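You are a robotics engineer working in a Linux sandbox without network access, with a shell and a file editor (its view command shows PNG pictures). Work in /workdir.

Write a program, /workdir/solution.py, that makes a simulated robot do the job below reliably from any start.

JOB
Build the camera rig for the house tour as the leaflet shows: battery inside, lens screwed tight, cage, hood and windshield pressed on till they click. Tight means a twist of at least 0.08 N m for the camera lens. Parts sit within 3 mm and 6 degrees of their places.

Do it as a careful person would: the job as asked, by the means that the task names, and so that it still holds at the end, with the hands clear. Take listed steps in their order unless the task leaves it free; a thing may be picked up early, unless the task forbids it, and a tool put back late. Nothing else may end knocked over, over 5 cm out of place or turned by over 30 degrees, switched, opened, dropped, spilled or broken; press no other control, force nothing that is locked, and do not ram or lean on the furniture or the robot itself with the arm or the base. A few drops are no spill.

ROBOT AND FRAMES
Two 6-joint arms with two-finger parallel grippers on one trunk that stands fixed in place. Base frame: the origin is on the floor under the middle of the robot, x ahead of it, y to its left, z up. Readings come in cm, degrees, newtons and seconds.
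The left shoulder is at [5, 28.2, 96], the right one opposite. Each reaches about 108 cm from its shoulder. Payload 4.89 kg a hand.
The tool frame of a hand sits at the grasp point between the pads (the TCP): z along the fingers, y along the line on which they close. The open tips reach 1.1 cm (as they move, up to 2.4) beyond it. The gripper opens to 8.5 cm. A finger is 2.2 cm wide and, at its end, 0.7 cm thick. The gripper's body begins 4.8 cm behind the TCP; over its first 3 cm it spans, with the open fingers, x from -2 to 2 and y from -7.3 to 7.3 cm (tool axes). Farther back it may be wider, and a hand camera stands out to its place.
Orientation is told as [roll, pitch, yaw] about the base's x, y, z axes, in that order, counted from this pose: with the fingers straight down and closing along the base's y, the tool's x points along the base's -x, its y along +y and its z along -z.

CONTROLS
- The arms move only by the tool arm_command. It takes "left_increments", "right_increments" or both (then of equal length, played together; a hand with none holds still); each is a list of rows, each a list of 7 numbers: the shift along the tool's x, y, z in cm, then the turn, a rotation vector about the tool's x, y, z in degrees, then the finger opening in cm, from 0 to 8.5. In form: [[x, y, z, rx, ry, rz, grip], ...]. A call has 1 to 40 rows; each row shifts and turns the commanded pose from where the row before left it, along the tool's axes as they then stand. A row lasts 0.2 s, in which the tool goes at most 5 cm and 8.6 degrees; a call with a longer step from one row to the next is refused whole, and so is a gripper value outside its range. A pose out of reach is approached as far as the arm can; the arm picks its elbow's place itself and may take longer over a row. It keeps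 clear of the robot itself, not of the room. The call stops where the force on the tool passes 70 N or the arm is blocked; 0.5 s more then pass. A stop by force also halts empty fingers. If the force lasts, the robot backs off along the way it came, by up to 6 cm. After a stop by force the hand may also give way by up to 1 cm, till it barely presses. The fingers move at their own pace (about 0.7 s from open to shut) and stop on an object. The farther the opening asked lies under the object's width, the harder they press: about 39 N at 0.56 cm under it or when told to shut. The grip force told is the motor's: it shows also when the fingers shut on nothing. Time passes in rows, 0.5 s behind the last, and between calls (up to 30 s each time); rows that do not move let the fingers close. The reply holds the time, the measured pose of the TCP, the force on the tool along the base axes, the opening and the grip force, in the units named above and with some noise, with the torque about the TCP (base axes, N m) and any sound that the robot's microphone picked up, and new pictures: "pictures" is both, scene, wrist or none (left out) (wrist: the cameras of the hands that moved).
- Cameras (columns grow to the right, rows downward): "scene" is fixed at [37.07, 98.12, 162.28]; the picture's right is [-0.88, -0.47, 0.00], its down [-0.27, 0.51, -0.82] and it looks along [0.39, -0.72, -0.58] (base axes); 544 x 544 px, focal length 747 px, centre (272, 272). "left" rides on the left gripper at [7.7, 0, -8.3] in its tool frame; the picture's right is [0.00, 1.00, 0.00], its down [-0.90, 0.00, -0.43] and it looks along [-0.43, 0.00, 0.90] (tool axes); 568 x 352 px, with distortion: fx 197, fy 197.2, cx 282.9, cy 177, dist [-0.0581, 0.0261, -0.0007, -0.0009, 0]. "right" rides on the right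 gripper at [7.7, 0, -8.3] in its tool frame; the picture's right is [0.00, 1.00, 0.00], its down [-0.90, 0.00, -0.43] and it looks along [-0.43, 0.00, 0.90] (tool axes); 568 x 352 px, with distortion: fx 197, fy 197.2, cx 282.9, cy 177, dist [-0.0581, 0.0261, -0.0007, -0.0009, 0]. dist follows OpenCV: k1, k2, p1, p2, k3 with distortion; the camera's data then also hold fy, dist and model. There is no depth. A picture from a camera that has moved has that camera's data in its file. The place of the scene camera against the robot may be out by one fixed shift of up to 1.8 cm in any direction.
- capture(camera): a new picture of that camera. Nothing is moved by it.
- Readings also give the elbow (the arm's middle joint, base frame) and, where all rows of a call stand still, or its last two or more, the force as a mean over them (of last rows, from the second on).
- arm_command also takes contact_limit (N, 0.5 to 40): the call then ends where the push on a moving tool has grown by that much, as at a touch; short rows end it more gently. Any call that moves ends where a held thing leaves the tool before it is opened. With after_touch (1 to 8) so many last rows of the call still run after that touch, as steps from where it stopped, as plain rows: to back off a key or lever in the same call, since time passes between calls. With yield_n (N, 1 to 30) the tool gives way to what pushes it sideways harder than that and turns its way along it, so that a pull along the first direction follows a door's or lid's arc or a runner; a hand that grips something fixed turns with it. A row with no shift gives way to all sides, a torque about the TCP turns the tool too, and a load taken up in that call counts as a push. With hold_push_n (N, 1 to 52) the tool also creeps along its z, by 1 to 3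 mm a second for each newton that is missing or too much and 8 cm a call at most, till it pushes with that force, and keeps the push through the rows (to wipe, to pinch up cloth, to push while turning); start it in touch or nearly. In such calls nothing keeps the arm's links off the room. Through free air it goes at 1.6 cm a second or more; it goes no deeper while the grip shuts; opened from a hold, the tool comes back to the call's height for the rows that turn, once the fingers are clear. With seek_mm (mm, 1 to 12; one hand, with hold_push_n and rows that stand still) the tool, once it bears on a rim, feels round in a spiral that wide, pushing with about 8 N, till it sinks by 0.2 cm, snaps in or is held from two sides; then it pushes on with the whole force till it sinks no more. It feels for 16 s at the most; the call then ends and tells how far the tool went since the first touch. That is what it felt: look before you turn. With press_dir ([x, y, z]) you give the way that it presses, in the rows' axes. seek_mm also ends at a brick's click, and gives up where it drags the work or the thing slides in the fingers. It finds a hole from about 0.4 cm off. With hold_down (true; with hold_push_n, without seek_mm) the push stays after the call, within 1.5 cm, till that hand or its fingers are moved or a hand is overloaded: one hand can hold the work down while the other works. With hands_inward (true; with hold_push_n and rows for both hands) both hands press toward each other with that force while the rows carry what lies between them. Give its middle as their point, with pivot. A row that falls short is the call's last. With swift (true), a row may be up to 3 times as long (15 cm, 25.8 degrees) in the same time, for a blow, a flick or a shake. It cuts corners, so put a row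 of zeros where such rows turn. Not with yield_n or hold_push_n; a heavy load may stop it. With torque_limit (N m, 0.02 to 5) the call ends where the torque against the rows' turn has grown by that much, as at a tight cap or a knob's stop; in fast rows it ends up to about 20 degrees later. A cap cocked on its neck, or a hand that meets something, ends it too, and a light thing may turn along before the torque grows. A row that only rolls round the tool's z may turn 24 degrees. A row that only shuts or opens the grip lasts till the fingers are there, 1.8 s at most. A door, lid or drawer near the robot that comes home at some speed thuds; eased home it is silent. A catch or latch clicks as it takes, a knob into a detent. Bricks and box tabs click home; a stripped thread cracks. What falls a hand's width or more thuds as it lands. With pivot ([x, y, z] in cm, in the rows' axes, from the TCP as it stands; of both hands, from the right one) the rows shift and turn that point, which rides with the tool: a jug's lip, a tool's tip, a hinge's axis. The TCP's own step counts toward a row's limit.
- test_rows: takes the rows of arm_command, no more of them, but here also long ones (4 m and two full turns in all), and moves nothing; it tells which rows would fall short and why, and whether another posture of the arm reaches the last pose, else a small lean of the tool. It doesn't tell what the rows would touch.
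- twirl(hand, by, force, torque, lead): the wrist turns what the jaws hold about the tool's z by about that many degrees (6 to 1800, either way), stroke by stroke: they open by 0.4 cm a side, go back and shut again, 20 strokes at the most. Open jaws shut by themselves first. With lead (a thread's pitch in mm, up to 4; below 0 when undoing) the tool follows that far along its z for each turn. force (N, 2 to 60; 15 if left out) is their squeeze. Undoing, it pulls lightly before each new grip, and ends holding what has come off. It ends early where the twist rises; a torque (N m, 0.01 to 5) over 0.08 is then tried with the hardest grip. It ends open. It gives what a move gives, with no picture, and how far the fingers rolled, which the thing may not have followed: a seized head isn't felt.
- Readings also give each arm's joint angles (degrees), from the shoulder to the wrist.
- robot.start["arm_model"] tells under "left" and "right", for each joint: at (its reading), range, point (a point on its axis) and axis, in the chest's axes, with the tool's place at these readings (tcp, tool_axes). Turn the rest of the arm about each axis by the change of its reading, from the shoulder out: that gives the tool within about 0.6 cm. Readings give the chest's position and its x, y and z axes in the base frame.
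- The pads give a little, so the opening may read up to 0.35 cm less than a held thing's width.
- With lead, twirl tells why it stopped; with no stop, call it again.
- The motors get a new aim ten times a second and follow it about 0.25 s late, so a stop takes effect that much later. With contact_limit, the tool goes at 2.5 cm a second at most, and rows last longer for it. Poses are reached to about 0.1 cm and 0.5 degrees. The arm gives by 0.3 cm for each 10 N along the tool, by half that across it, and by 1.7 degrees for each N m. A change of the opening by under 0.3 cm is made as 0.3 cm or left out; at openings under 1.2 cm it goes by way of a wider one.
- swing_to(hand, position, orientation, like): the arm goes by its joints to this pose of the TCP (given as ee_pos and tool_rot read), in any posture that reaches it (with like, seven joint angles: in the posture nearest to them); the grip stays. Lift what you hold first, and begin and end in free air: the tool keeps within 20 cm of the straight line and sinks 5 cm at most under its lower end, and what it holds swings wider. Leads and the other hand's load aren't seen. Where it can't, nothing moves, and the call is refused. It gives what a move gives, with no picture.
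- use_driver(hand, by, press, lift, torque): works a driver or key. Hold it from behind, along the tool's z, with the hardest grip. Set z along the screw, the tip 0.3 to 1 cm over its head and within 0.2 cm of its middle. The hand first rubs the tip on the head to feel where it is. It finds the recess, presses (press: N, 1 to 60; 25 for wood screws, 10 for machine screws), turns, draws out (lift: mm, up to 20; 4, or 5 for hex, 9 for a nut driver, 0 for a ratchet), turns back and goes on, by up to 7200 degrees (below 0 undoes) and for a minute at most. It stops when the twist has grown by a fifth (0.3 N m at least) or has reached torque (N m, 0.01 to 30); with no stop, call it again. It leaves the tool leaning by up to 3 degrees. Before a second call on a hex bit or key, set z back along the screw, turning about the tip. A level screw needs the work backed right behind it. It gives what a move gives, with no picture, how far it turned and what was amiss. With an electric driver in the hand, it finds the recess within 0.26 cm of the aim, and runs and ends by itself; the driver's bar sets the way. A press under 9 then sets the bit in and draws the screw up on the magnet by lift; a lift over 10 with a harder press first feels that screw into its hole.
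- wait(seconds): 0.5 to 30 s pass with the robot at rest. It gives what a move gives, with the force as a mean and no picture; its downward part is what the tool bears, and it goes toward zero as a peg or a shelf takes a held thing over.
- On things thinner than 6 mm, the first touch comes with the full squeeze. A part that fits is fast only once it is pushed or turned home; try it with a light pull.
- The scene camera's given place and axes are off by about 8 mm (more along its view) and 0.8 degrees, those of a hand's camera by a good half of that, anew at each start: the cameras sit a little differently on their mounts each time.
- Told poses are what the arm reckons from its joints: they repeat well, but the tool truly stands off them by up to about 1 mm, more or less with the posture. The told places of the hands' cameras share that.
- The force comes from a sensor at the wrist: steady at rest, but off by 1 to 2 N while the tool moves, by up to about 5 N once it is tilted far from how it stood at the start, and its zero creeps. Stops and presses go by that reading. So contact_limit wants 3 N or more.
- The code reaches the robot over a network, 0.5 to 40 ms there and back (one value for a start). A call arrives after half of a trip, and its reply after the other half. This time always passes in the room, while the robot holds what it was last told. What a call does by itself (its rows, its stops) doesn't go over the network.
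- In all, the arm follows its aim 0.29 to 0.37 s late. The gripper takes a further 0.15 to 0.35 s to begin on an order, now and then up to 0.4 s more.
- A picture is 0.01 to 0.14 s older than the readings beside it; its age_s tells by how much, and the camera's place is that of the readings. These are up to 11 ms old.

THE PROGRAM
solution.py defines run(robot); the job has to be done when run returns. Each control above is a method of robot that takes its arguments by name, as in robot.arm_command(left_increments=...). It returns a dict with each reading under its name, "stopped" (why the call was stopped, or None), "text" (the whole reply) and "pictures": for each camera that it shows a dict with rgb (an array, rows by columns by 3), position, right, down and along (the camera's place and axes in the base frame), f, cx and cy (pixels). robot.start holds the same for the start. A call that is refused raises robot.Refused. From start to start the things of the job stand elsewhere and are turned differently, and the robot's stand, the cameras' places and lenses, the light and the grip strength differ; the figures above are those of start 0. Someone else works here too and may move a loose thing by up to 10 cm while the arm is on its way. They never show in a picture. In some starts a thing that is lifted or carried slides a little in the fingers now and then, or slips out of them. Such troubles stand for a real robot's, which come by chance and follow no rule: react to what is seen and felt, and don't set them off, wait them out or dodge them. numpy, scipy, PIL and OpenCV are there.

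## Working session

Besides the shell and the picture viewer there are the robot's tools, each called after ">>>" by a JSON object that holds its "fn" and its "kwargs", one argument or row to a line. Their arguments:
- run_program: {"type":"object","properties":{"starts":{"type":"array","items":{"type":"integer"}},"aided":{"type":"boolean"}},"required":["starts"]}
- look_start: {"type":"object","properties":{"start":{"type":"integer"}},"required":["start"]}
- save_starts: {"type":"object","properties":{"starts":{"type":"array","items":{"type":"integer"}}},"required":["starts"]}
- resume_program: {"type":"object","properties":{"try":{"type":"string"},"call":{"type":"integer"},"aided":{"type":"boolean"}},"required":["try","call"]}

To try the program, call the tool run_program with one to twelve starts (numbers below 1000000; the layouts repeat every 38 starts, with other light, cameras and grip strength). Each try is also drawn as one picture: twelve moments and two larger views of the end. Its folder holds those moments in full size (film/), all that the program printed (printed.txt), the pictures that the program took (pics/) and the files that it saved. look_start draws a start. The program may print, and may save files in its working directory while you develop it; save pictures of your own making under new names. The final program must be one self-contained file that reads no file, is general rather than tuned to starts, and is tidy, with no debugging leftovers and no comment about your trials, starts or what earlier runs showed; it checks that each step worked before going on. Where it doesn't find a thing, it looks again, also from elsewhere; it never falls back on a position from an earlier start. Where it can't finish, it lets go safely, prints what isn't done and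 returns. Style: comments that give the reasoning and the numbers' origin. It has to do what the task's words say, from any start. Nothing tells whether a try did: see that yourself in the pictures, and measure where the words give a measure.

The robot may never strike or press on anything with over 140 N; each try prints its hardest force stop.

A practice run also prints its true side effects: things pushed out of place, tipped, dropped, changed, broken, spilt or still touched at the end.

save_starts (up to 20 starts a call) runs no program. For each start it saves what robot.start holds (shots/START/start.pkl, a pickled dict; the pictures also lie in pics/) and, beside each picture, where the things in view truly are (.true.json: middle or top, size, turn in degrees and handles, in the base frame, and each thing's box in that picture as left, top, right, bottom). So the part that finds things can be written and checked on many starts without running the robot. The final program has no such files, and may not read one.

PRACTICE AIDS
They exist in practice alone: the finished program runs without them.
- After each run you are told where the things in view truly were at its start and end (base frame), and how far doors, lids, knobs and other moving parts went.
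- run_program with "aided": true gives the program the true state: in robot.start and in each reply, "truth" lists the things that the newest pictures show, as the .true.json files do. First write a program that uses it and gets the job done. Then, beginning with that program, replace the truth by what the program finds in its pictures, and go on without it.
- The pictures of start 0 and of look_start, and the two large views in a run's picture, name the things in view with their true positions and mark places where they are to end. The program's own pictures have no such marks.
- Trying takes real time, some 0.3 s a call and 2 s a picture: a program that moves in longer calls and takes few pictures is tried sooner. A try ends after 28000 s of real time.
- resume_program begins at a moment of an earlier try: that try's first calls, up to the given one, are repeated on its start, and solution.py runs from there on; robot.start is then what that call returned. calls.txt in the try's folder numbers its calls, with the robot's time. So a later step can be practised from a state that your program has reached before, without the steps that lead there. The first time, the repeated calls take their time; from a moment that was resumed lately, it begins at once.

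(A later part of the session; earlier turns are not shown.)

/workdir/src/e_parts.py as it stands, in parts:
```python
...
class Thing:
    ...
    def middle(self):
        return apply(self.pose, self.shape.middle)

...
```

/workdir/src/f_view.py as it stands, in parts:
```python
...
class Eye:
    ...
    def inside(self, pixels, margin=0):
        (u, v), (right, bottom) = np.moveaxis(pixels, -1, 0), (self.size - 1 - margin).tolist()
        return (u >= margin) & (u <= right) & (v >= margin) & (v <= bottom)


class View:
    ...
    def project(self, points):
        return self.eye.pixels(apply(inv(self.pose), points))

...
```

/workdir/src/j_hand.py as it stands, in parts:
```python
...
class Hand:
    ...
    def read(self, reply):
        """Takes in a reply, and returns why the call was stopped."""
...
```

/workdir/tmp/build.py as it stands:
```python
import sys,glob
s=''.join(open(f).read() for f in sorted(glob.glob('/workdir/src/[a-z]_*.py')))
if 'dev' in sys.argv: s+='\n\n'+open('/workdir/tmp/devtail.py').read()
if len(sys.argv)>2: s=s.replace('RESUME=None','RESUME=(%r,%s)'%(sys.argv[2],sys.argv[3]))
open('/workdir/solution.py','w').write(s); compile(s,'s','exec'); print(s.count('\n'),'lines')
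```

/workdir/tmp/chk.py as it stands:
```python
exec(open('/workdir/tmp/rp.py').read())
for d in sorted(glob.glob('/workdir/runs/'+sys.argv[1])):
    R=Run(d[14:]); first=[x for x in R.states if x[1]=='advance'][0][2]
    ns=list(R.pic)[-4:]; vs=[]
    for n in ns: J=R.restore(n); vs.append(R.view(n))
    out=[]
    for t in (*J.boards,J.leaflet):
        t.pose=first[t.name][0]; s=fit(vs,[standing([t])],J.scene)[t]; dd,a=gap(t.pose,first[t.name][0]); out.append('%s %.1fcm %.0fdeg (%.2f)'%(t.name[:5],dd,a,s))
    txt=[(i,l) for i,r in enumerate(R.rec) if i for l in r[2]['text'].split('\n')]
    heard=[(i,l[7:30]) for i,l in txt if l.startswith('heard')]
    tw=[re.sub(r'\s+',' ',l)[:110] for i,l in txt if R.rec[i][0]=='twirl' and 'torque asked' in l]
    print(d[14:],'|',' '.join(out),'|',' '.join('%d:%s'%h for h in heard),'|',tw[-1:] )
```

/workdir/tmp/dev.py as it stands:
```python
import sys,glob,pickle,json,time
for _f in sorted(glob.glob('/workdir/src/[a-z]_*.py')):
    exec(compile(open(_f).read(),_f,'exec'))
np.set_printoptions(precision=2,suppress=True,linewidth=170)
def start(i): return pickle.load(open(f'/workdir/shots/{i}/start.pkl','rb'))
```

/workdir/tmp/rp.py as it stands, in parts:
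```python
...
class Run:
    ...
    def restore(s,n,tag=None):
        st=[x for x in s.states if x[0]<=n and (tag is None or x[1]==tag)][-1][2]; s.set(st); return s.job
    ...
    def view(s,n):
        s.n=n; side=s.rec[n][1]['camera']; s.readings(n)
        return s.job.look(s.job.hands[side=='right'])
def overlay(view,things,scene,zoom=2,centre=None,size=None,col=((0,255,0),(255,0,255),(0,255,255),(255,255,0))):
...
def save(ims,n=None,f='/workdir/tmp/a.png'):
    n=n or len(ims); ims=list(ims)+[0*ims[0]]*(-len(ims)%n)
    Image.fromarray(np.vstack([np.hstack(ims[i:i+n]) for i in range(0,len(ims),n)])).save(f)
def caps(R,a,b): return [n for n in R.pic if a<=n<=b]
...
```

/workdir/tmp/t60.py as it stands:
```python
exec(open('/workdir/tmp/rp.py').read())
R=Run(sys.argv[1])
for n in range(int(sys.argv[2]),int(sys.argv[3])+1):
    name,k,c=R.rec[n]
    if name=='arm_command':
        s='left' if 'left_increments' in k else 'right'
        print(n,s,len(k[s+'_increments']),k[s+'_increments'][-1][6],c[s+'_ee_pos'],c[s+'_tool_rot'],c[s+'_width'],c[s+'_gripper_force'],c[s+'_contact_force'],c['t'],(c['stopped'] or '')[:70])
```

```bash
cd /workdir && grep -v SEATED runs/084_start168/log.txt | cut -c1-190; python tmp/t60.py 084_start168 40 62 | cut -c1-170
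```

```text
54  closed tripod 1.75
57 !! Looking again, since the rig had to be drawn away from the filter.
104 shove filter right [ 78.43 -12.89  76.45] [ 0.    0.42 -0.91] [1.44 8.17 0.  ]
108    > arm_command r {'contact_limit': 3.5} [0.2, -0.7, 1.1] ['stopped in row 25 (right hand']
111 !! Looking again, since the filter had to be shoved into the open.
154 find filter 0.84 [80.23 -1.74 74.18] [ 0.02  1.   -0.02]
154 shove filter right [76.4  -5.32 76.47] [-0.3   0.3  -0.91] [6.36 5.34 0.  ]
158    > arm_command r {'contact_limit': 3.5} [-0.7, 0.8, 1.1] ['stopped in row 25 (right hand']
161 !! Looking again, since the filter had to be shoved into the open.
213 find filter 0.81 [83.97  3.03 74.17] [ 0.03  1.   -0.01]
213 plan filter left w4.6 lean 2 final 1315s
218 !! Looking again, since the filter seems no longer to be where it was.
263 plan filter left w4.6 lean 2 final 1417s
268  confirm [-0.02 -0.   -0.05  2.33  0.12 -0.3 ] 0.63
272    > arm_command l {'contact_limit': 3.5} [-1.3, -0.1, 1.1] ['stopped in row 11 (left hand']
277  closed filter 4.61
278 plan filter left held final 1449s
282  load [-0.05 -0.16  0.02 -2.8  -0.03 -0.97] 0.75 host [-0.02 -0.02 -0.06  0.02 -0.02 -0.34] 0.82 rel [-0.01 -0.13  6.96 -2.61 -0.07 -0.42]
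285  load [-0.03 -0.03 -0.09 -0.47  0.01 -0.16] 0.82 host [-0.01  0.01 -0.07  0.03 -0.05 -0.51] 0.81 rel [-0.04 -0.02  4.18 -0.46 -0.12  0.01]
287   at [-0.03  0.02  1.94  0.2  -0.16  0.1 ]
291 plan microphone left w1.6 lean 5 final 1489s
296  confirm [ 0.03 -0.03 -0.04  0.05  0.1  -0.03] 0.84
300  closed microphone 1.56
301 plan microphone left held final 1510s
307  load [ 0.01  0.04 -0.05  0.21  0.43 -0.  ] 0.78 host [ 0.05  0.08 -0.01 -0.02 -0.08 -0.04] 0.77 rel [-0.04 -0.04  4.77  0.09  0.28 -0.  ]
310  load [ 0.04 -0.04  0.03 -0.23 -0.   -0.  ] 0.82 host [ 0.07  0.06 -0.01 -0.03 -0.14 -0.24] 0.82 rel [-0.04  0.02  2.22 -0.34 -0.07 -0.  ]
312    > arm_command l {'contact_limit': 7} [-1.6, 0.6, 1.0] ['stopped in row 21 (left hand']
312   at [ 0.01  0.05  0.02 -0.45 -0.08  0.  ]
316 plan windshield left w3.4 lean 28 final 1552s
323  confirm [-0.05 -0.02  0.09  0.48 -3.06  3.72] 0.67
327  closed windshield 2.45
328 plan windshield left held final 1574s
334  load [-0.11  0.24 -0.44  2.74  1.22 -0.05] 0.79 host [ 0.02  0.01 -0.07  0.01 -0.03 -0.04] 0.84 rel [-0.08  0.21  6.49  2.81  1.23 -0.  ]
337  load [-0.03 -0.1   0.03 -1.36 -0.14 -0.13] 0.83 host [ 0.02  0.04 -0.06  0.01 -0.02  0.03] 0.79 rel [-0.04 -0.15  4.26 -1.42  0.14 -0.  ]
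339    > arm_command l {'contact_limit': 3} [-0.4, -0.2, 1.1] ['stopped in row 9 (left hand']
339   at [-0.01  0.03  3.65 -0.18  0.04 -0.  ]
341    > arm_command l {'contact_limit': 3} [-0.3, 0.2, 0.6] ['stopped in row 4 (left hand']
341   at [ 0.01  0.05  3.56 -0.08  0.06 -0.  ]
343  load [-0.01  0.03 -0.08 -2.09 -0.35 -0.04] 0.77 host [ 0.02  0.04 -0.06  0.02 -0.01  0.05] 0.78 rel [-0.    0.1   3.47 -2.21 -0.25 -0.  ]
345   at [-0.01  0.09  2.62 -2.31 -0.26 -0.  ]
360    > arm_command l {'contact_limit': 9.0} [-0.1, -0.3, 1.1] ['heard: snap', 'stopped in row 22 (left hand']
376 !! Done.
376 !! calls 376 1675s cpu 149s 481 MB
40 left 12 8.5 [83.93, 11.13, 94.19] [-58.2, 20.3, -11.7] 8.52 0.1 [-0.8, 0.7, 0.7] 1264.9 
42 left 17 8.5 [51.99, 52.03, 103.91] [-0.1, -0.3, -0.2] 8.52 0.0 [-0.7, -0.6, -0.3] 1269.0 
43 right 16 8.5 [71.51, -7.21, 98.81] [27.0, -42.3, 10.5] 8.52 0.2 [-1.0, -2.4, 1.0] 1272.8 
45 right 12 8.5 [83.9, -10.8, 94.35] [58.4, 20.3, 11.8] 8.52 0.2 [0.1, 0.3, 1.5] 1275.9 
47 right 1 3.2 [83.9, -10.8, 94.36] [58.4, 20.2, 11.8] 3.17 0.1 [-0.1, 0.5, 0.8] 1288.6 
48 right 20 3.2 [70.18, -11.04, 88.48] [0.3, -45.1, 59.2] 3.17 0.1 [-0.4, -1.4, 1.9] 1293.3 
49 right 3 3.2 [70.16, -11.05, 81.97] [0.3, -45.0, 59.2] 3.17 0.1 [-0.5, -1.4, 1.5] 1296.8 
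51 right 1 3.2 [70.68, -10.1, 80.85] [0.3, -45.0, 59.2] 3.17 0.1 [-0.3, -1.7, 1.7] 1297.8 
52 right 10 3.2 [72.49, -7.14, 77.42] [0.3, -45.0, 59.1] 3.17 0.1 [-0.5, -2.7, 1.5] 1300.4 
53 right 4 3.2 [72.64, -6.74, 76.94] [0.3, -45.0, 59.2] 3.17 0.0 [-1.3, -1.8, 1.2] 1301.9 
54 right 1 0.0 [72.66, -6.76, 76.95] [0.3, -45.0, 59.2] 1.75 40.0 [-0.3, -2.0, 1.3] 1303.3 
55 right 24 0.0 [67.33, 0.89, 76.96] [0.0, -44.9, 59.4] 1.75 39.6 [1.2, -7.0, 1.7] 1308.8 
56 right 1 3.2 [67.32, 0.89, 76.95] [0.0, -44.9, 59.2] 3.19 0.1 [-0.8, -1.9, 0.8] 1310.5 
57 right 7 3.2 [64.77, -3.19, 81.88] [-0.1, -44.9, 60.2] 3.19 0.1 [-0.4, -1.1, 0.7] 1313.9 
58 right 17 3.2 [52.0, -51.9, 104.08] [0.0, -0.3, 0.1] 3.19 0.2 [-0.5, -0.2, -0.6] 1318.0 
59 left 8 8.5 [68.97, 41.22, 97.75] [-6.0, -25.1, -2.2] 8.52 0.0 [-1.2, 1.0, -0.2] 1320.3 
61 left 8 8.5 [61.7, 18.11, 99.34] [3.4, -34.1, 0.9] 8.52 0.2 [-1.1, 0.8, -0.1] 1322.6 
```

View /workdir/runs/084_start168/film.png

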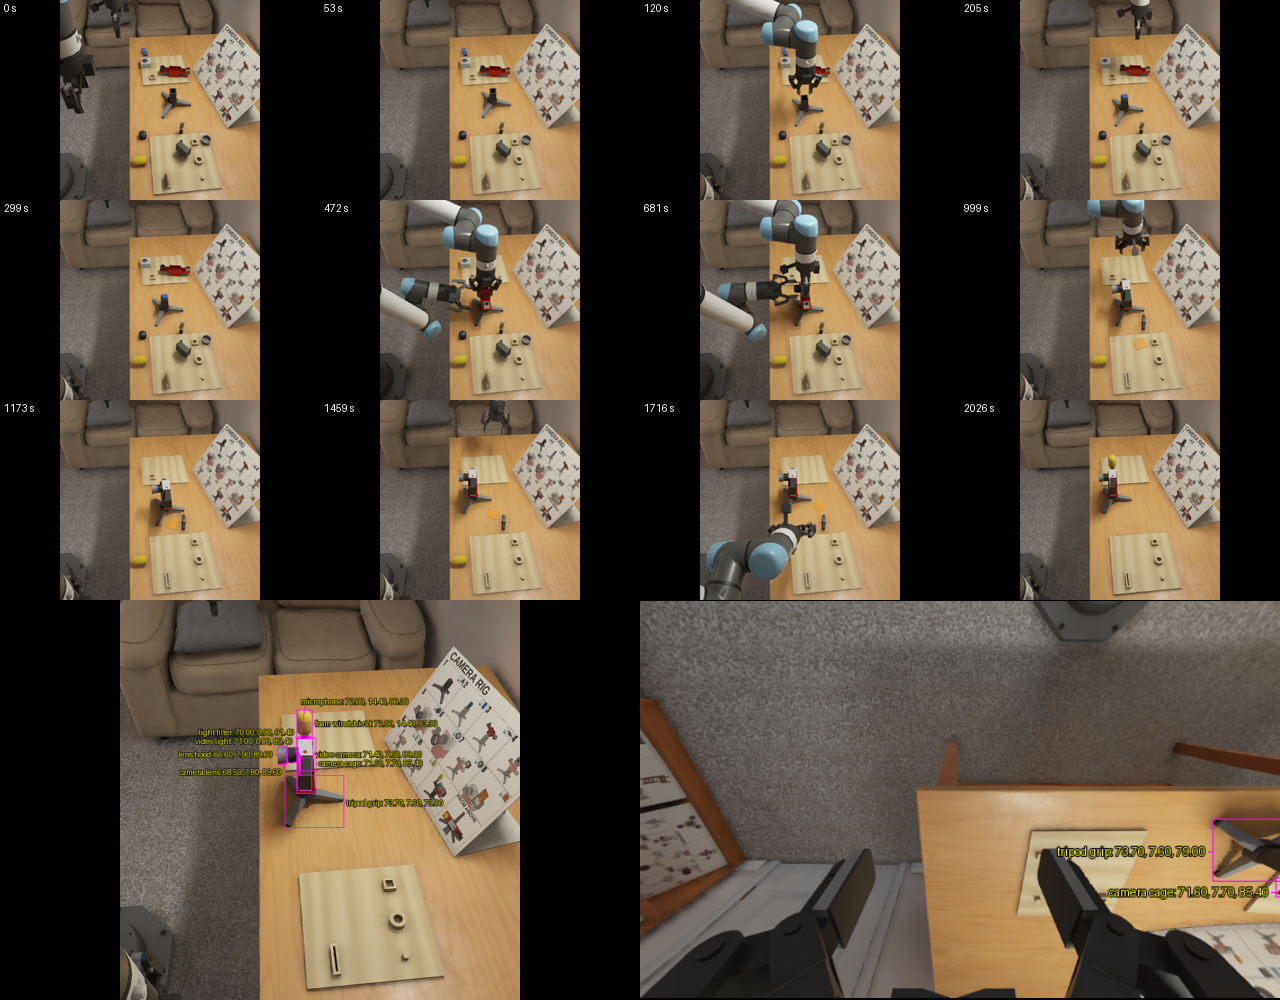

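```bash
cd /workdir && python tmp/build.py dev && grep -n "^RESUME" solution.py && awk 'length>100' src/*.py | head
```

```text
2827 lines
2738:RESUME=None
```

>>> {"fn": "run_program", "kwargs": {
  "starts": [173,174,175,176,177,178]
}}

```text
start 173: the program ran to its end; ended at 1039 s after 442 calls; force stops 0; side effects: none; picture: runs/085_start173/film.png
truly, at the start (base frame, cm): tripod grip middle [79.1, 8.9, 79.0], turned -21.0 degrees; battery pack middle [66.6, 29.6, 77.1], turned 34.0 degrees; video camera middle [71.6, 37.1, 76.6], turned 46.0 degrees; video light middle [66.8, -29.5, 77.2], turned -120.0 degrees; light filter middle [75.7, -26.6, 77.4], turned -91.0 degrees; microphone middle [93.6, -26.6, 78.8], turned 173.0 degrees; camera cage middle [89.5, 39.4, 77.4], turned 150.0 degrees; camera lens middle [92.0, -17.9, 76.3], turned 171.0 degrees; lens hood middle [65.6, -9.4, 75.0], turned 79.0 degrees; foam windshield middle [94.8, -33.5, 76.9], turned 127.0 degrees; parts board middle [83.2, 36.8, 75.0], turned -89.0 degrees; parts board middle [82.9, -19.2, 75.2], turned -91.0 degrees
truly, at the end (base frame, cm): tripod grip middle [78.1, 8.4, 79.0], turned -89.0 degrees; video camera middle [75.8, 8.4, 89.0], turned -89.0 degrees; video light middle [75.9, 1.4, 89.4], turned -89.0 degrees; light filter middle [74.9, 1.5, 91.4], turned 91.0 degrees; microphone middle [76.0, 15.0, 90.3], turned -122.0 degrees; camera cage middle [76.0, 8.3, 85.4], turned -89.0 degrees; camera lens middle [73.0, 8.3, 89.6], turned -89.0 degrees; lens hood middle [71.0, 8.3, 89.6], turned -90.0 degrees; foam windshield middle [76.0, 15.0, 93.3], turned -131.0 degrees
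Looking again, since the tripod has slipped out of the left hand.
Looking again, since the filter seems no longer to be where it was.
Done.
calls 442 1265s cpu 164s 665 MB

start 174: the program ran to its end; ended at 963 s after 424 calls; force stops 0; side effects: none; picture: runs/085_start174/film.png
truly, at the start (base frame, cm): tripod grip middle [81.2, -0.3, 79.0], turned -109.0 degrees; battery pack middle [74.8, 30.0, 77.9], turned -108.0 degrees; video camera middle [73.5, 36.9, 76.6], turned -108.0 degrees; video light middle [67.1, -37.8, 78.0], turned -135.0 degrees; light filter middle [71.9, -34.5, 77.4], turned -94.0 degrees; microphone middle [94.8, -11.8, 75.1], turned 175.0 degrees; camera cage middle [66.7, 20.0, 76.6], turned -109.0 degrees; camera lens middle [66.1, -25.4, 76.0], turned 174.0 degrees; lens hood middle [86.1, -17.2, 75.8], turned -124.0 degrees; foam windshield middle [80.0, -10.6, 75.7], turned 6.0 degrees; parts board middle [79.4, 32.5, 75.0], turned -108.0 degrees; parts board middle [79.5, -27.4, 75.2], turned -94.0 degrees
truly, at the end (base frame, cm): tripod grip middle [78.9, 0.3, 79.0], turned -89.0 degrees; video camera middle [76.6, 0.4, 89.0], turned -89.0 degrees; video light middle [76.6, -6.6, 89.4], turned -90.0 degrees; light filter middle [75.7, -6.6, 91.4], turned -90.0 degrees; microphone middle [76.7, 7.0, 90.3], turned 5.0 degrees; camera cage middle [76.8, 0.3, 85.4], turned -89.0 degrees; camera lens middle [73.7, 0.3, 89.6], turned -89.0 degrees; lens hood middle [71.8, 0.3, 89.6], turned 91.0 degrees; foam windshield middle [76.7, 7.0, 93.3], turned -21.0 degrees; parts board middle [79.4, 32.5, 75.0], turned -108.0 degrees
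Done.
calls 424 1143s cpu 156s 454 MB

start 175: the program ran to its end; ended at 1310 s after 569 calls; force stops 0; side effects: none; picture: runs/085_start175/film.png
truly, at the start (base frame, cm): tripod grip middle [87.4, -2.7, 79.0], turned -85.0 degrees; battery pack middle [100.9, 25.6, 77.1], turned -91.0 degrees; video camera middle [93.4, 27.6, 76.6], turned 15.0 degrees; video light middle [89.8, -18.6, 78.0], turned -89.0 degrees; light filter middle [79.4, -37.5, 77.4], turned -91.0 degrees; microphone middle [94.6, -27.7, 78.8], turned -60.0 degrees; camera cage middle [71.3, 17.9, 77.1], turned 70.0 degrees; camera lens middle [79.9, -19.1, 76.3], turned -114.0 degrees; lens hood middle [84.5, -43.0, 75.5], turned 87.0 degrees; foam windshield middle [70.6, -39.1, 76.9], turned 126.0 degrees; parts board middle [85.7, 26.6, 75.0], turned -90.0 degrees
truly, at the end (base frame, cm): tripod grip middle [79.6, 0.0, 79.0], turned -88.0 degrees; video camera middle [77.3, -0.1, 89.0], turned -88.0 degrees; video light middle [77.4, -7.0, 89.4], turned -89.0 degrees; light filter middle [76.5, -7.0, 91.4], turned 91.0 degrees; microphone middle [77.3, 6.6, 90.3], turned 15.0 degrees; camera cage middle [77.5, -0.1, 85.4], turned -88.0 degrees; camera lens middle [74.4, -0.2, 89.6], turned -88.0 degrees; lens hood middle [72.5, -0.2, 89.6], turned 92.0 degrees; foam windshield middle [77.3, 6.6, 93.3], turned 95.0 degrees
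Looking again, since the tripod seems no longer to be where it was.
Looking again, since the light seems no longer to be where it was.
Looking again, since the filter seems no longer to be where it was.
Looking again, since the windshield seems no longer to be where it was.
Done.
calls 569 1492s cpu 249s 602 MB

start 176: the program ran to its end; ended at 1234 s after 527 calls; force stops 0; side effects: none; picture: runs/085_start176/film.png
truly, at the start (base frame, cm): tripod grip middle [86.2, -0.5, 79.0], turned -117.0 degrees; battery pack middle [96.6, 25.0, 77.9], turned -95.0 degrees; video camera middle [71.0, 18.5, 76.4], turned 114.0 degrees; video light middle [85.4, -24.5, 78.0], turned 164.0 degrees; light filter middle [78.9, -38.0, 77.4], turned -90.0 degrees; microphone middle [100.6, -18.4, 78.0], turned -89.0 degrees; camera cage middle [77.3, 33.9, 77.4], turned -164.0 degrees; camera lens middle [85.9, -17.6, 76.1], turned -115.0 degrees; lens hood middle [70.8, -19.7, 75.0], turned 132.0 degrees; foam windshield middle [72.8, -46.6, 75.7], turned 161.0 degrees
truly, at the end (base frame, cm): tripod grip middle [80.0, 0.3, 79.0], turned -90.0 degrees; video camera middle [77.7, 0.4, 89.0], turned -90.0 degrees; video light middle [77.7, -6.6, 89.4], turned -89.0 degrees; light filter middle [76.7, -6.5, 91.4], turned -88.0 degrees; microphone middle [77.9, 7.0, 90.3], turned -44.0 degrees; camera cage middle [77.9, 0.3, 85.4], turned -90.0 degrees; camera lens middle [74.8, 0.4, 89.6], turned -90.0 degrees; lens hood middle [72.9, 0.4, 89.6], turned -90.0 degrees; foam windshield middle [77.9, 7.0, 93.3], turned -81.0 degrees
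truly, parts that move: green mailer left front ear turns from 90 (shut) to 0 (open) degrees: -0 at the start, -0 to -0 on the way, -0 at the end; green mailer front wall turns from 90 (shut) to 0 (open) degrees: 0 at the start, 0 to 0 on the way, 0 at the end; green mailer left inner wall turns from 90 (shut) to 0 (open) degrees: 0 at the start, 0 to 0 on the way, 0 at the end; green mailer left wall top turns from 90 (shut) to 0 (open) degrees: 0 at the start, 0 to 0 on the way, 0 at the end; green mailer left outer wall turns from 90 (shut) to 0 (open) degrees: -0 at the start, -0 to -0 on the way, -0 at the end; green mailer right front ear turns from 90 (shut) to 0 (open) degrees: -0 at the start, -0 to -0 on the way, -0 at the end
Looking again, since the battery and the tripod are not seen clearly.
Looking again, since the camera seems no longer to be where it was.
Looking again, since the light has slipped out of the right hand.
Done.
calls 527 1429s cpu 183s 593 MB

start 177: the program ran to its end; ended at 848 s after 351 calls; force stops 0; side effects: none; picture: runs/085_start177/film.png
truly, at the start (base frame, cm): tripod grip middle [77.3, 4.6, 79.0], turned -173.0 degrees; battery pack middle [93.2, 36.7, 77.9], turned -103.0 degrees; video camera middle [75.1, 39.7, 76.6], turned 59.0 degrees; video light middle [67.4, -37.9, 77.2], turned -43.0 degrees; light filter middle [73.9, -33.0, 77.4], turned -90.0 degrees; microphone middle [73.2, -12.4, 78.0], turned 69.0 degrees; camera cage middle [82.9, 25.5, 77.4], turned -144.0 degrees; camera lens middle [65.7, -28.7, 75.5], turned -66.0 degrees; lens hood middle [81.7, -12.3, 75.5], turned -80.0 degrees; foam windshield middle [69.1, -19.3, 77.6], turned -102.0 degrees; parts board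 middle [81.0, -25.5, 75.2], turned -90.0 degrees
truly, at the end (base frame, cm): tripod grip middle [78.8, 0.1, 79.0], turned -89.0 degrees; video camera middle [76.5, 0.1, 89.0], turned -89.0 degrees; video light middle [76.6, -6.8, 89.4], turned -89.0 degrees; light filter middle [75.7, -6.8, 91.4], turned -89.0 degrees; microphone middle [76.6, 6.8, 90.3], turned 113.0 degrees; camera cage middle [76.7, 0.1, 85.4], turned -89.0 degrees; camera lens middle [73.6, 0.1, 89.6], turned 91.0 degrees; lens hood middle [71.7, 0.0, 89.6], turned -89.0 degrees; foam windshield middle [76.6, 6.8, 93.3], turned 12.0 degrees
Done.
calls 351 1002s cpu 130s 422 MB

start 178: the program ran to its end; ended at 867 s after 366 calls; force stops 0; side effects: none; picture: runs/085_start178/film.png
truly, at the start (base frame, cm): tripod grip middle [87.3, 5.6, 79.0], turned -35.0 degrees; battery pack middle [77.8, 33.8, 77.9], turned -30.0 degrees; video camera middle [92.4, 49.9, 76.4], turned -164.0 degrees; video light middle [86.7, -17.9, 78.0], turned -170.0 degrees; light filter middle [78.4, -27.2, 77.4], turned -100.0 degrees; microphone middle [104.5, -17.3, 78.0], turned -180.0 degrees; camera cage middle [91.0, 25.0, 77.4], turned 152.0 degrees; camera lens middle [79.7, -18.0, 76.3], turned 117.0 degrees; lens hood middle [75.4, -10.7, 75.6], turned -75.0 degrees; foam windshield middle [96.7, -26.1, 77.6], turned -4.0 degrees; parts board middle [86.7, -21.1, 75.2], turned -100.0 degrees
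truly, at the end (base frame, cm): tripod grip middle [84.7, 5.1, 79.0], turned -90.0 degrees; video camera middle [82.4, 5.2, 89.0], turned -90.0 degrees; video light middle [82.4, -1.7, 89.4], turned -90.0 degrees; light filter middle [81.5, -1.8, 91.4], turned -90.0 degrees; microphone middle [82.6, 11.8, 90.3], turned -126.0 degrees; camera cage middle [82.6, 5.1, 85.4], turned -90.0 degrees; camera lens middle [79.6, 5.2, 89.6], turned -90.0 degrees; lens hood middle [77.7, 5.2, 89.6], turned -90.0 degrees; foam windshield middle [82.6, 11.8, 93.3], turned 68.0 degrees
Done.
calls 366 1102s cpu 136s 430 MB
```

```bash
cd /workdir && python tmp/chk.py '085_*' | cut -c1-260; python tmp/t93.py 83 | cut -c1-200 | tail -20; grep -B6 "!! Looking" runs/085_start17[356]/log.txt | grep -v SEATED | cut -c6-190
```

```text
085_start173 | left  0.1cm 0deg (0.92) right 0.1cm 0deg (0.85) leafl 0.1cm 0deg (0.97) | 145:snap 245:snap 423:snap | ['stopped: the twist at the wrist rose to the torque asked for']
085_start174 | left  0.0cm 0deg (0.94) right 0.1cm 0deg (0.85) leafl 0.2cm 0deg (0.94) | 97:snap 194:snap 407:snap | ['stopped: the twist at the wrist rose to the torque asked for']
085_start175 | left  0.1cm 0deg (0.90) right 0.1cm 0deg (0.91) leafl 0.1cm 0deg (0.96) | 164:snap 271:snap 550:snap | ['stopped: the twist at the wrist rose to the torque asked for']
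085_start176 | left  0.1cm 0deg (0.90) right 0.0cm 0deg (0.87) leafl 0.2cm 0deg (0.96) | 162:snap 321:snap 339:thud 513:snap | ['stopped: the twist at the wrist rose to the torque asked for']
085_start177 | left  0.1cm 0deg (0.93) right 0.1cm 0deg (0.92) leafl 0.1cm 0deg (0.96) | 103:snap 205:snap 333:snap | ['stopped: the twist at the wrist rose to the torque asked for']
085_start178 | left  0.0cm 0deg (0.91) right 0.0cm 0deg (0.92) leafl 0.1cm 0deg (0.96) | 119:snap 221:snap 349:snap | ['stopped: the twist at the wrist rose to the torque asked for']
085_start173/log.txt-30 plan tripod left w3.0 lean 0 final 152s
085_start173/log.txt-36  confirm [ 0.16 -0.01 -0.   -0.    0.01 -0.03] 0.8
085_start173/log.txt-40  closed tripod 3.0
085_start173/log.txt-41 plan tripod left held final 190s
085_start173/log.txt-43    > arm_command l {'contact_limit': 10} [0.4, 0.0, 4.0] ['stopped in row 2 (left hand']
085_start173/log.txt-44    > arm_command l {'contact_limit': 8} [-0.1, 0.2, 0.0] ['stopped in row 1 (left hand): the held thing left the tool; the commanded pose is now the measured one
085_start173/log.txt:45 !! Looking again, since the tripod has slipped out of the left hand.

085_start173/log.txt-270  load [ 0.12  0.1  -0.25 -0.11  0.4  -0.22] 0.79 host [-0.   -0.03 -0.02 -0.02 -0.01  0.18] 0.85 rel [ 0.04  0.21  4.23 -0.2   0.33 -0.55]
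085_start173/log.txt-273  load [-0.   -0.01 -0.04 -0.05  0.13  0.07] 0.78 host [-0.01 -0.01 -0.02 -0.02  0.01  0.23] 0.86 rel [-0.04 -0.    1.87 -0.25  0.52  0.02]
085_start173/log.txt-275    > arm_command r {'contact_limit': 7} [0.4, 0.6, 1.1] ['stopped in row 20 (right hand']
085_start173/log.txt-275   at [ 0.01  0.06 -0.05 -0.14  0.02  0.02]
085_start173/log.txt-279 plan filter right w0.3 lean 4 final 896s
085_start173/log.txt:285 !! Looking again, since the filter seems no longer to be where it was.

085_start175/log.txt-30 find filter 0.74 [ 79.41 -37.55  77.33] [-0.02 -0.04  1.  ]
085_start175/log.txt-30 find microphone 0.81 [ 94.64 -27.79  78.78] [-0. -0.  1.]
085_start175/log.txt-30 find lens 0.64 [ 79.87 -19.12  76.29] [-0.01 -0.    1.  ]
085_start175/log.txt-30 find hood 0.67 [ 84.46 -43.07  75.44] [0.14 0.28 0.95]
085_start175/log.txt-30 eyes [-0.41  0.28  0.58 -0.57  0.06  0.08] [ 0.21  0.34  0.35  0.19 -0.05  0.04] 146s
085_start175/log.txt-30 plan tripod right w3.0 lean 0 final 156s
085_start175/log.txt:33 !! Looking again, since the tripod seems no longer to be where it was.
085_start175/log.txt-68 find tripod 0.85 [92.6 -7.5 79.2] [ 0. -0.  1.]
085_start175/log.txt-68 plan tripod right w3.6 lean 15 final 244s
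085_start175/log.txt-71  confirm [-0.04 -0.02 -0.   -0.   -0.01 -0.06] 0.88
085_start175/log.txt-75  closed tripod 3.61
085_start175/log.txt-76 plan tripod right held final 265s
085_start175/log.txt:79 !! Looking again, since the light seems no longer to be where it was.

085_start175/log.txt-336    > arm_command r {'contact_limit': 7} [-0.1, -0.1, 1.5] ['stopped in row 19 (right hand']
085_start175/log.txt-336   at [ 0.02 -0.04 -0.04 -0.32  0.38  0.11]
085_start175/log.txt-340 plan filter right w0.3 lean 3 final 1071s
085_start175/log.txt-348  confirm [-0.36 -0.06  0.24  3.26 -0.48  2.05] 0.71
085_start175/log.txt-348 plan filter right w0.3 lean 0 final 1089s
085_start175/log.txt:350 !! Looking again, since the filter seems no longer to be where it was.

085_start175/log.txt-442  load [-0.03 -0.11  0.05  1.3  -1.3   0.01] 0.72 host [ 0.04 -0.03 -0.03  0.02 -0.02  0.06] 0.77 rel [-0.09 -0.07  4.83  1.08 -1.46  0.  ]
085_start175/log.txt-445  load [ 0.08  0.08 -0.1  -0.2   0.16  0.  ] 0.61 host [ 0.04 -0.04 -0.04  0.02 -0.   -0.05] 0.76 rel [ 0.08  0.02  2.02 -0.47 -0.12  0.  ]
085_start175/log.txt-447    > arm_command r {'contact_limit': 7} [-0.3, 0.7, 1.5] ['stopped in row 21 (right hand']
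085_start175/log.txt-447   at [ 0.04  0.06 -0.05  0.31 -0.29  0.  ]
085_start175/log.txt-451 plan windshield right w3.4 lean 0 final 1300s
085_start175/log.txt:458 !! Looking again, since the windshield seems no longer to be where it was.

085_start176/log.txt-44    > arm_command l {'contact_limit': 3.5} [-0.4, 0.1, -3.0] ['stopped in row 8 (left hand']
085_start176/log.txt-47 plan battery left w2.4 lean 15 final 215s
085_start176/log.txt-50  confirm [ 0.09 -0.1   0.   -0.    0.01  0.59] 0.95
085_start176/log.txt-54  closed battery 2.4
085_start176/log.txt-55 plan battery left held final 229s
085_start176/log.txt-62  load [-0.03  0.05  0.13 -0.15  1.32 -0.1 ] 0.95 host [ 0.02  0.04 -0.05  0.02  0.01  1.62] 0.12 rel [ -1.29   2.62   8.03  -0.04   1.34 -11.23]
085_start176/log.txt:63 !! Looking again, since the battery and the tripod are not seen clearly.

085_start176/log.txt-161    > arm_command l {'contact_limit': 10} [-0.3, -1.0, 1.2] ['stopped in row 17 (left hand']
085_start176/log.txt-161   at [-0.03  0.02  0.19  0.44  0.08 -0.04]
085_start176/log.txt-162    > arm_command l {'contact_limit': 24.0} [-2.6, -1.0, 0.7] ['heard: snap', 'stopped in row 25 (left hand']
085_start176/log.txt-162   at [-0.04 -0.01  0.08 -0.06 -0.12 -0.14]
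085_start176/log.txt-166 plan camera right w5.6 lean 68 final 523s
085_start176/log.txt:175 !! Looking again, since the camera seems no longer to be where it was.

085_start176/log.txt-327 plan light right w2.2 lean 0 final 1007s
085_start176/log.txt-333  confirm [-0.07  0.04 -0.01  0.05 -0.01 -0.13] 0.72
085_start176/log.txt-337  closed light 2.16
085_start176/log.txt-338 plan light right held final 1031s
085_start176/log.txt-339    > arm_command r {} [-0.4, -1.2, -0.7] ['heard: thud', 'stopped in row 7 (right hand): the held thing left the tool; the commanded pose is now the measured on
085_start176/log.txt:340 !! Looking again, since the light has slipped out of the right hand.
```

```bash
cd /workdir && grep -v SEATED runs/085_start175/log.txt | cut -c1-150 | sed -n '1,45p;100,140p'; grep -v SEATED runs/085_start173/log.txt | cut -c1-150 | sed -n '/^279/,/^345/p' | head -12;  cat tmp/t93.py | head -30
```

```text
30 find leaflet 0.89 [115.54  -7.47  87.3 ] [-0.  0.  1.]
30 find left board 0.85 [85.74 26.37 75.  ] [ 0. -0.  1.]
30 find right board 0.76 [ 86.78 -30.12  75.2 ] [-0. -0.  1.]
30 find tripod 0.86 [87.44 -2.83 79.2 ] [ 0. -0.  1.]
30 find cage 0.84 [71.29 17.75 77.06] [ 0.   -0.32  0.95]
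30 find camera 0.83 [93.42 27.53 76.59] [0.01 0.01 1.  ]
30 find light 0.71 [ 89.87 -18.73  77.95] [ 0. -0.  1.]
30 find windshield 0.68 [ 70.54 -39.16  76.64] [ 0.   -0.01  1.  ]
30 find battery 0.93 [100.97  25.4   77.02] [-0. -0.  1.]
30 find filter 0.74 [ 79.41 -37.55  77.33] [-0.02 -0.04  1.  ]
30 find microphone 0.81 [ 94.64 -27.79  78.78] [-0. -0.  1.]
30 find lens 0.64 [ 79.87 -19.12  76.29] [-0.01 -0.    1.  ]
30 find hood 0.67 [ 84.46 -43.07  75.44] [0.14 0.28 0.95]
30 eyes [-0.41  0.28  0.58 -0.57  0.06  0.08] [ 0.21  0.34  0.35  0.19 -0.05  0.04] 146s
30 plan tripod right w3.0 lean 0 final 156s
33 !! Looking again, since the tripod seems no longer to be where it was.
68 find tripod 0.85 [92.6 -7.5 79.2] [ 0. -0.  1.]
68 plan tripod right w3.6 lean 15 final 244s
71  confirm [-0.04 -0.02 -0.   -0.   -0.01 -0.06] 0.88
75  closed tripod 3.61
76 plan tripod right held final 265s
79 !! Looking again, since the light seems no longer to be where it was.
80  load [ 0.    0.07  0.    0.1  -0.   -0.  ] 0.80
100 find light 0.79 [ 90.09 -23.86  77.35] [-1.   -0.01  0.01]
100 find windshield 0.58 [ 70.32 -39.71  75.79] [-0.11  0.99  0.07]
100 plan tripod right held final 323s
104  load [-0.   -0.   -0.04 -0.05  0.   -0.  ] 0.79
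107    > arm_command r {'contact_limit': 3.5} [-2.0, 0.7, -1.3] ['stopped in row 9 (right hand']
110 plan battery left w2.4 lean 15 final 354s
118  confirm [-0.04 -0.07  0.    0.23 -0.04  0.06] 0.95
122  closed battery 2.39
123 plan battery left held final 374s
131  load [-0.13  0.04  0.1  -0.7   0.09 -0.  ] 0.93 host [-0.   -0.02  0.26 -0.07 -0.03  0.02] 0.87 rel [ 0.03  0.08  7.73 -0.65  0.29 -0.23]
134  load [ 0.   -0.02  0.02  0.12  0.15 -0.26] 0.96 host [ 0.01  0.01  0.04 -0.03  0.01  0.01] 0.90 rel [ 0.03  0.04  5.3   0.13  0.16 -0.43]
137    > arm_command l {'contact_limit': 10} [-1.0, -0.5, 1.8] ['stopped in row 4 (left hand']
137   at [-0.04 -0.02  0.1  -0.07  0.26  0.04]
141 plan cage left w4.0 lean 19 final 431s
148  confirm [ 0.1  -0.07 -0.01 -0.1  -0.08  0.01] 0.88
152  closed cage 3.95
153 plan cage left held final 458s
158  load [ 0.08  0.06  0.02  0.56 -0.44  0.02] 0.74 host [-0.02  0.01  0.05 -0.02 -0.    0.03] 0.91 rel [ 0.13  0.19  4.19  0.33 -0.42  0.23]
161  load [-0.04  0.03  0.06  0.07 -0.05 -0.14] 0.83 host [-0.01 -0.01 -0.04  0.01  0.01  0.01] 0.88 rel [-0.    0.09  1.7  -0.21 -0.27 -0.46]
163    > arm_command l {'contact_limit': 10} [0.1, -0.2, 0.2] ['stopped in row 17 (left hand']
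163   at [0.02 0.04 0.22 0.1  0.03 0.04]
164    > arm_command l {'contact_limit': 24.0} [-2.5, 0.7, -2.2] ['heard: snap', 'stopped in row 24 (left hand']
334  load [ 0.01 -0.04  0.01 -0.28 -0.03  0.35] 0.86 host [ 0.    0.   -0.03  0.01 -0.01  0.05] 0.91 rel [ 0.06 -0.09  2.   -0.32  0.38  0.11]
336    > arm_command r {'contact_limit': 7} [-0.1, -0.1, 1.5] ['stopped in row 19 (right hand']
336   at [ 0.02 -0.04 -0.04 -0.32  0.38  0.11]
340 plan filter right w0.3 lean 3 final 1071s
348  confirm [-0.36 -0.06  0.24  3.26 -0.48  2.05] 0.71
348 plan filter right w0.3 lean 0 final 1089s
350 !! Looking again, since the filter seems no longer to be where it was.
403 find windshield 0.69 [ 70.54 -39.15  76.71] [-0.  0.  1.]
403 plan filter right w0.3 lean 3 final 1184s
406  confirm [-0.02 -0.11 -0.01  3.51 -0.33 -0.07] 0.78
406 plan filter right w0.3 lean 0 final 1193s
408  confirm [-0.04  0.09 -0.02  0.    0.    0.  ] 0.69
412  closed filter 0.27
413 plan filter right held final 1201s
417  load [ 0.32  0.02 -0.02  0.22  0.09 -0.43] 0.78 host [ 0.02  0.02 -0.12  0.01 -0.   -0.21] 0.78 rel [ 0.23  0.14  7.01 -0.12  0.25 -0.05]
420  load [-0.08  0.01  0.08  0.12 -0.07  0.48] 0.80 host [ 0.02  0.01 -0.12 -0.01 -0.   -0.25] 0.82 rel [-0.14  0.14  4.37 -0.01  0.19  0.47]
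422    > arm_command r {'contact_limit': 7} [0.0, 0.4, 1.8] ['stopped in row 37 (right hand']
422   at [-0.1   0.07 -0.01 -0.01  0.2  -0.03]
426 plan microphone right w1.6 lean 15 final 1243s
430  confirm [ 0.01  0.01  0.01 -0.07  0.03 -3.58] 0.87
434  closed microphone 1.6
435 plan microphone right held final 1261s
442  load [-0.03 -0.11  0.05  1.3  -1.3   0.01] 0.72 host [ 0.04 -0.03 -0.03  0.02 -0.02  0.06] 0.77 rel [-0.09 -0.07  4.83  1.08 -1.46  0.  ]
445  load [ 0.08  0.08 -0.1  -0.2   0.16  0.  ] 0.61 host [ 0.04 -0.04 -0.04  0.02 -0.   -0.05] 0.76 rel [ 0.08  0.02  2.02 -0.47 -0.12  0.  ]
447    > arm_command r {'contact_limit': 7} [-0.3, 0.7, 1.5] ['stopped in row 21 (right hand']
447   at [ 0.04  0.06 -0.05  0.31 -0.29  0.  ]
451 plan windshield right w3.4 lean 0 final 1300s
458 !! Looking again, since the windshield seems no longer to be where it was.
509 plan windshield right w3.4 lean 1 final 1388s
513  confirm [-0.06  0.08 -0.02  0.27 -0.38 -0.92] 0.46
517  closed windshield 2.36
518 plan windshield right held final 1403s
526  load [ 0.1  -0.13  0.01  0.2  -0.11  0.07] 0.87 host [-0.02 -0.02 -0.07 -0.04  0.01 -0.05] 0.90 rel [ 0.18 -0.15  7.02  0.15  0.1   0.  ]
529  load [-0.01 -0.06 -0.01 -0.38  0.4  -0.07] 0.84 host [-0.02 -0.02 -0.07 -0.03  0.    0.  ] 0.86 rel [-0.01  0.03  4.36 -0.35 -0.03 -0.  ]
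531    > arm_command r {'contact_limit': 3} [-0.1, 0.2, 0.9] ['stopped in row 11 (right hand']
531   at [-0.02  0.04  3.71  0.01 -0.38 -0.  ]
533   at [ 0.04 -0.    3.52  0.01 -0.38 -0.  ]
535  load [ 0.    0.01 -0.06 -0.6  -0.31  0.04] 0.86 host [-0.03 -0.04 -0.06 -0.01  0.    0.03] 0.85 rel [ 0.02  0.    3.46 -0.6  -0.69  0.  ]
537   at [ 0.01 -0.01  2.47 -0.6  -0.69  0.  ]
550    > arm_command r {'contact_limit': 9.0} [-0.7, 0.7, 2.1] ['heard: snap', 'stopped in row 22 (right hand']
569 !! Done.
279 plan filter right w0.3 lean 4 final 896s
285 !! Looking again, since the filter seems no longer to be where it was.
326 plan filter right w0.3 lean 4 final 991s
329  confirm [-0.   -0.1   0.01  4.19 -0.28 -0.41] 0.77
329 plan filter right w0.3 lean 0 final 1001s
331  confirm [-0.    0.29  0.01  0.    0.    0.  ] 0.47
336  closed filter 0.28
337 plan filter right held final 1014s
343  load [ 0.15  0.13  0.06  0.39  0.13 -0.45] 0.90 host [-0.    0.   -0.07  0.03 -0.05  0.48] 0.70 rel [ 0.17  0.18  7.05  0.21  0.48 -0.74]
346  load [ 0.    0.03 -0.05  0.06 -0.27  0.  ] 0.89 host [-0.02  0.04 -0.09  0.01 -0.05  0.24] 0.75 rel [-0.04 -0.06  4.22  0.12  0.18  0.49]
348    > arm_command r {'contact_limit': 7} [0.5, 0.0, 1.8] ['stopped in row 37 (right hand']
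348   at [ 0.   -0.01 -0.07  0.12  0.18 -0.01]
exec(open('/workdir/tmp/rp.py').read())
import re
for d in sorted(glob.glob('/workdir/runs/0[456]*')):
    if int(d.split('/')[-1][:3])<int(sys.argv[1]): continue
    try: st=loadall(d+'/states.pkl'); L=open(d+'/log.txt').read().split('\n')
    except Exception as e: continue
    k=[i for i,l in enumerate(L) if re.search('plan windshield .* held final',l)]
    if not k: continue
    s=L[k[0]].split()[3]; o='left' if s=='right' else 'right'
    lean=[l for l in L[:k[0]] if 'plan windshield' in l and 'lean' in l]
    loads=[l for l in L[k[0]:] if ' load ' in l and 'rel' in l]
    if len(loads)<2: continue
    n=int(loads[1].split()[0]); x=[x for x in st if x[0]<=n][-1][2]
    Tw,Th=x[s][5],x[o][5]; W=x['windshield'][0]
    line=unit(W[:3,3]-(Th@CAMERA_MOUNT)[:3,3]); loc=Tw[:3,:3].T@line
    n1=int(loads[0].split()[0]); g0=[y for y in st if y[0]<=n1][-1][2][s][3]; g1=[y for y in st if y[0]>n][0][2][s][3]
    D=g0@inv(g1)  # part new in part old
    Dt=inv(g0)@D@g0
    mouth=inv(g1)[:3,3]-inv(g0)[:3,3]
    seats=[('S' if ' SEATED' in l else 'U')+'%.1f'%float(re.findall(r'\[(.*?)\]',l)[-1].split()[2]) for l in L[k[0]:] if 'SEATED windshield [' in l]
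    at=[re.findall(r'\[(.*?)\]',l)[0].split()[2] for l in L[k[0]:] if '  at ' in l][:1]
    print(d.split('/')[-1].ljust(13),s[0],'lean %2.0f'%angle_between(g0[:3,2],-Z),'tcp z %.1f'%g0[2,3],'view y %.2f'%abs(loc[1]),'tilt y %5.1f'%turn_vector(Dt)[1],'mouth',np.round(mouth,2),at,seats[:5],[l.split('since')[1][:40] for l in L[k[0]:] if 'since' in l][:2])
```

```bash
cd /workdir && python tmp/t60.py 085_start175 60 80 | cut -c1-170; cat > tmp/t97.py <<'EOF'
exec(open('/workdir/tmp/rp.py').read())
R=Run('085_start175')
ims=[]
ns=caps(R,30,82)
J=R.restore(68,'advance'); P={p.name:p for p in J.parts}; c=P['light'].middle.copy(); LP=P['light'].pose
for n in ns:
    J=R.restore(n); v=R.view(n); P['light'].pose=LP
    if v.eye.inside(v.project(c)):
        im=np.ascontiguousarray(overlay(v,[P['light']],J.scene,2,c,300)); cv2.putText(im,str(n),(5,25),0,0.8,(255,255,255),2); ims.append(im)
save(ims[-12:],4)
EOF
python tmp/t97.py
```

```text
61 right 12 8.5 [81.31, -16.02, 96.91] [4.9, -20.1, -91.5] 8.51 0.0 [-0.7, 0.9, 0.4] 133.7 
63 right 14 8.5 [83.79, -29.77, 96.75] [9.8, -19.3, -15.1] 8.51 0.0 [-1.0, 1.0, 1.1] 137.2 
65 right 15 8.5 [87.46, -36.79, 94.07] [-13.8, 17.0, -93.7] 8.51 0.1 [-0.1, -1.1, -0.2] 140.9 
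67 right 8 8.5 [79.5, -57.2, 90.83] [14.4, 50.1, -78.8] 8.51 0.1 [-0.7, -0.6, 0.8] 143.2 
69 right 1 4.96 [79.51, -57.18, 90.84] [14.3, 50.1, -78.8] 4.9 0.1 [-0.8, -0.6, 0.4] 156.9 
70 right 20 4.96 [89.07, -9.33, 88.89] [0.3, -14.9, 28.2] 4.9 0.0 [-1.0, -0.2, 0.5] 161.5 
72 right 1 4.96 [89.39, -9.08, 87.47] [0.3, -15.0, 28.1] 4.9 0.1 [-1.2, 0.3, 0.7] 162.9 
73 right 10 4.96 [90.51, -8.49, 82.74] [0.3, -15.0, 28.1] 4.9 0.1 [-0.8, 0.1, 1.2] 165.5 
74 right 4 4.96 [90.66, -8.38, 82.16] [0.3, -15.0, 28.1] 4.9 0.2 [-0.9, 0.3, 0.7] 167.0 
75 right 1 0.0 [90.66, -8.47, 82.16] [0.2, -15.1, 28.1] 3.61 34.0 [-2.2, -0.9, 0.9] 168.9 
76 right 5 0.0 [90.71, -8.43, 85.09] [0.1, -15.0, 28.2] 3.61 34.0 [-0.9, 0.0, -3.1] 170.7 
77 right 9 0.0 [77.91, 2.11, 88.58] [0.3, -15.1, -0.4] 3.61 33.9 [-0.7, 0.4, -2.8] 173.4 
78 right 3 0.0 [77.12, -0.01, 85.18] [0.3, -15.1, -0.4] 3.61 33.2 [-0.8, 0.7, -2.7] 175.9 
```

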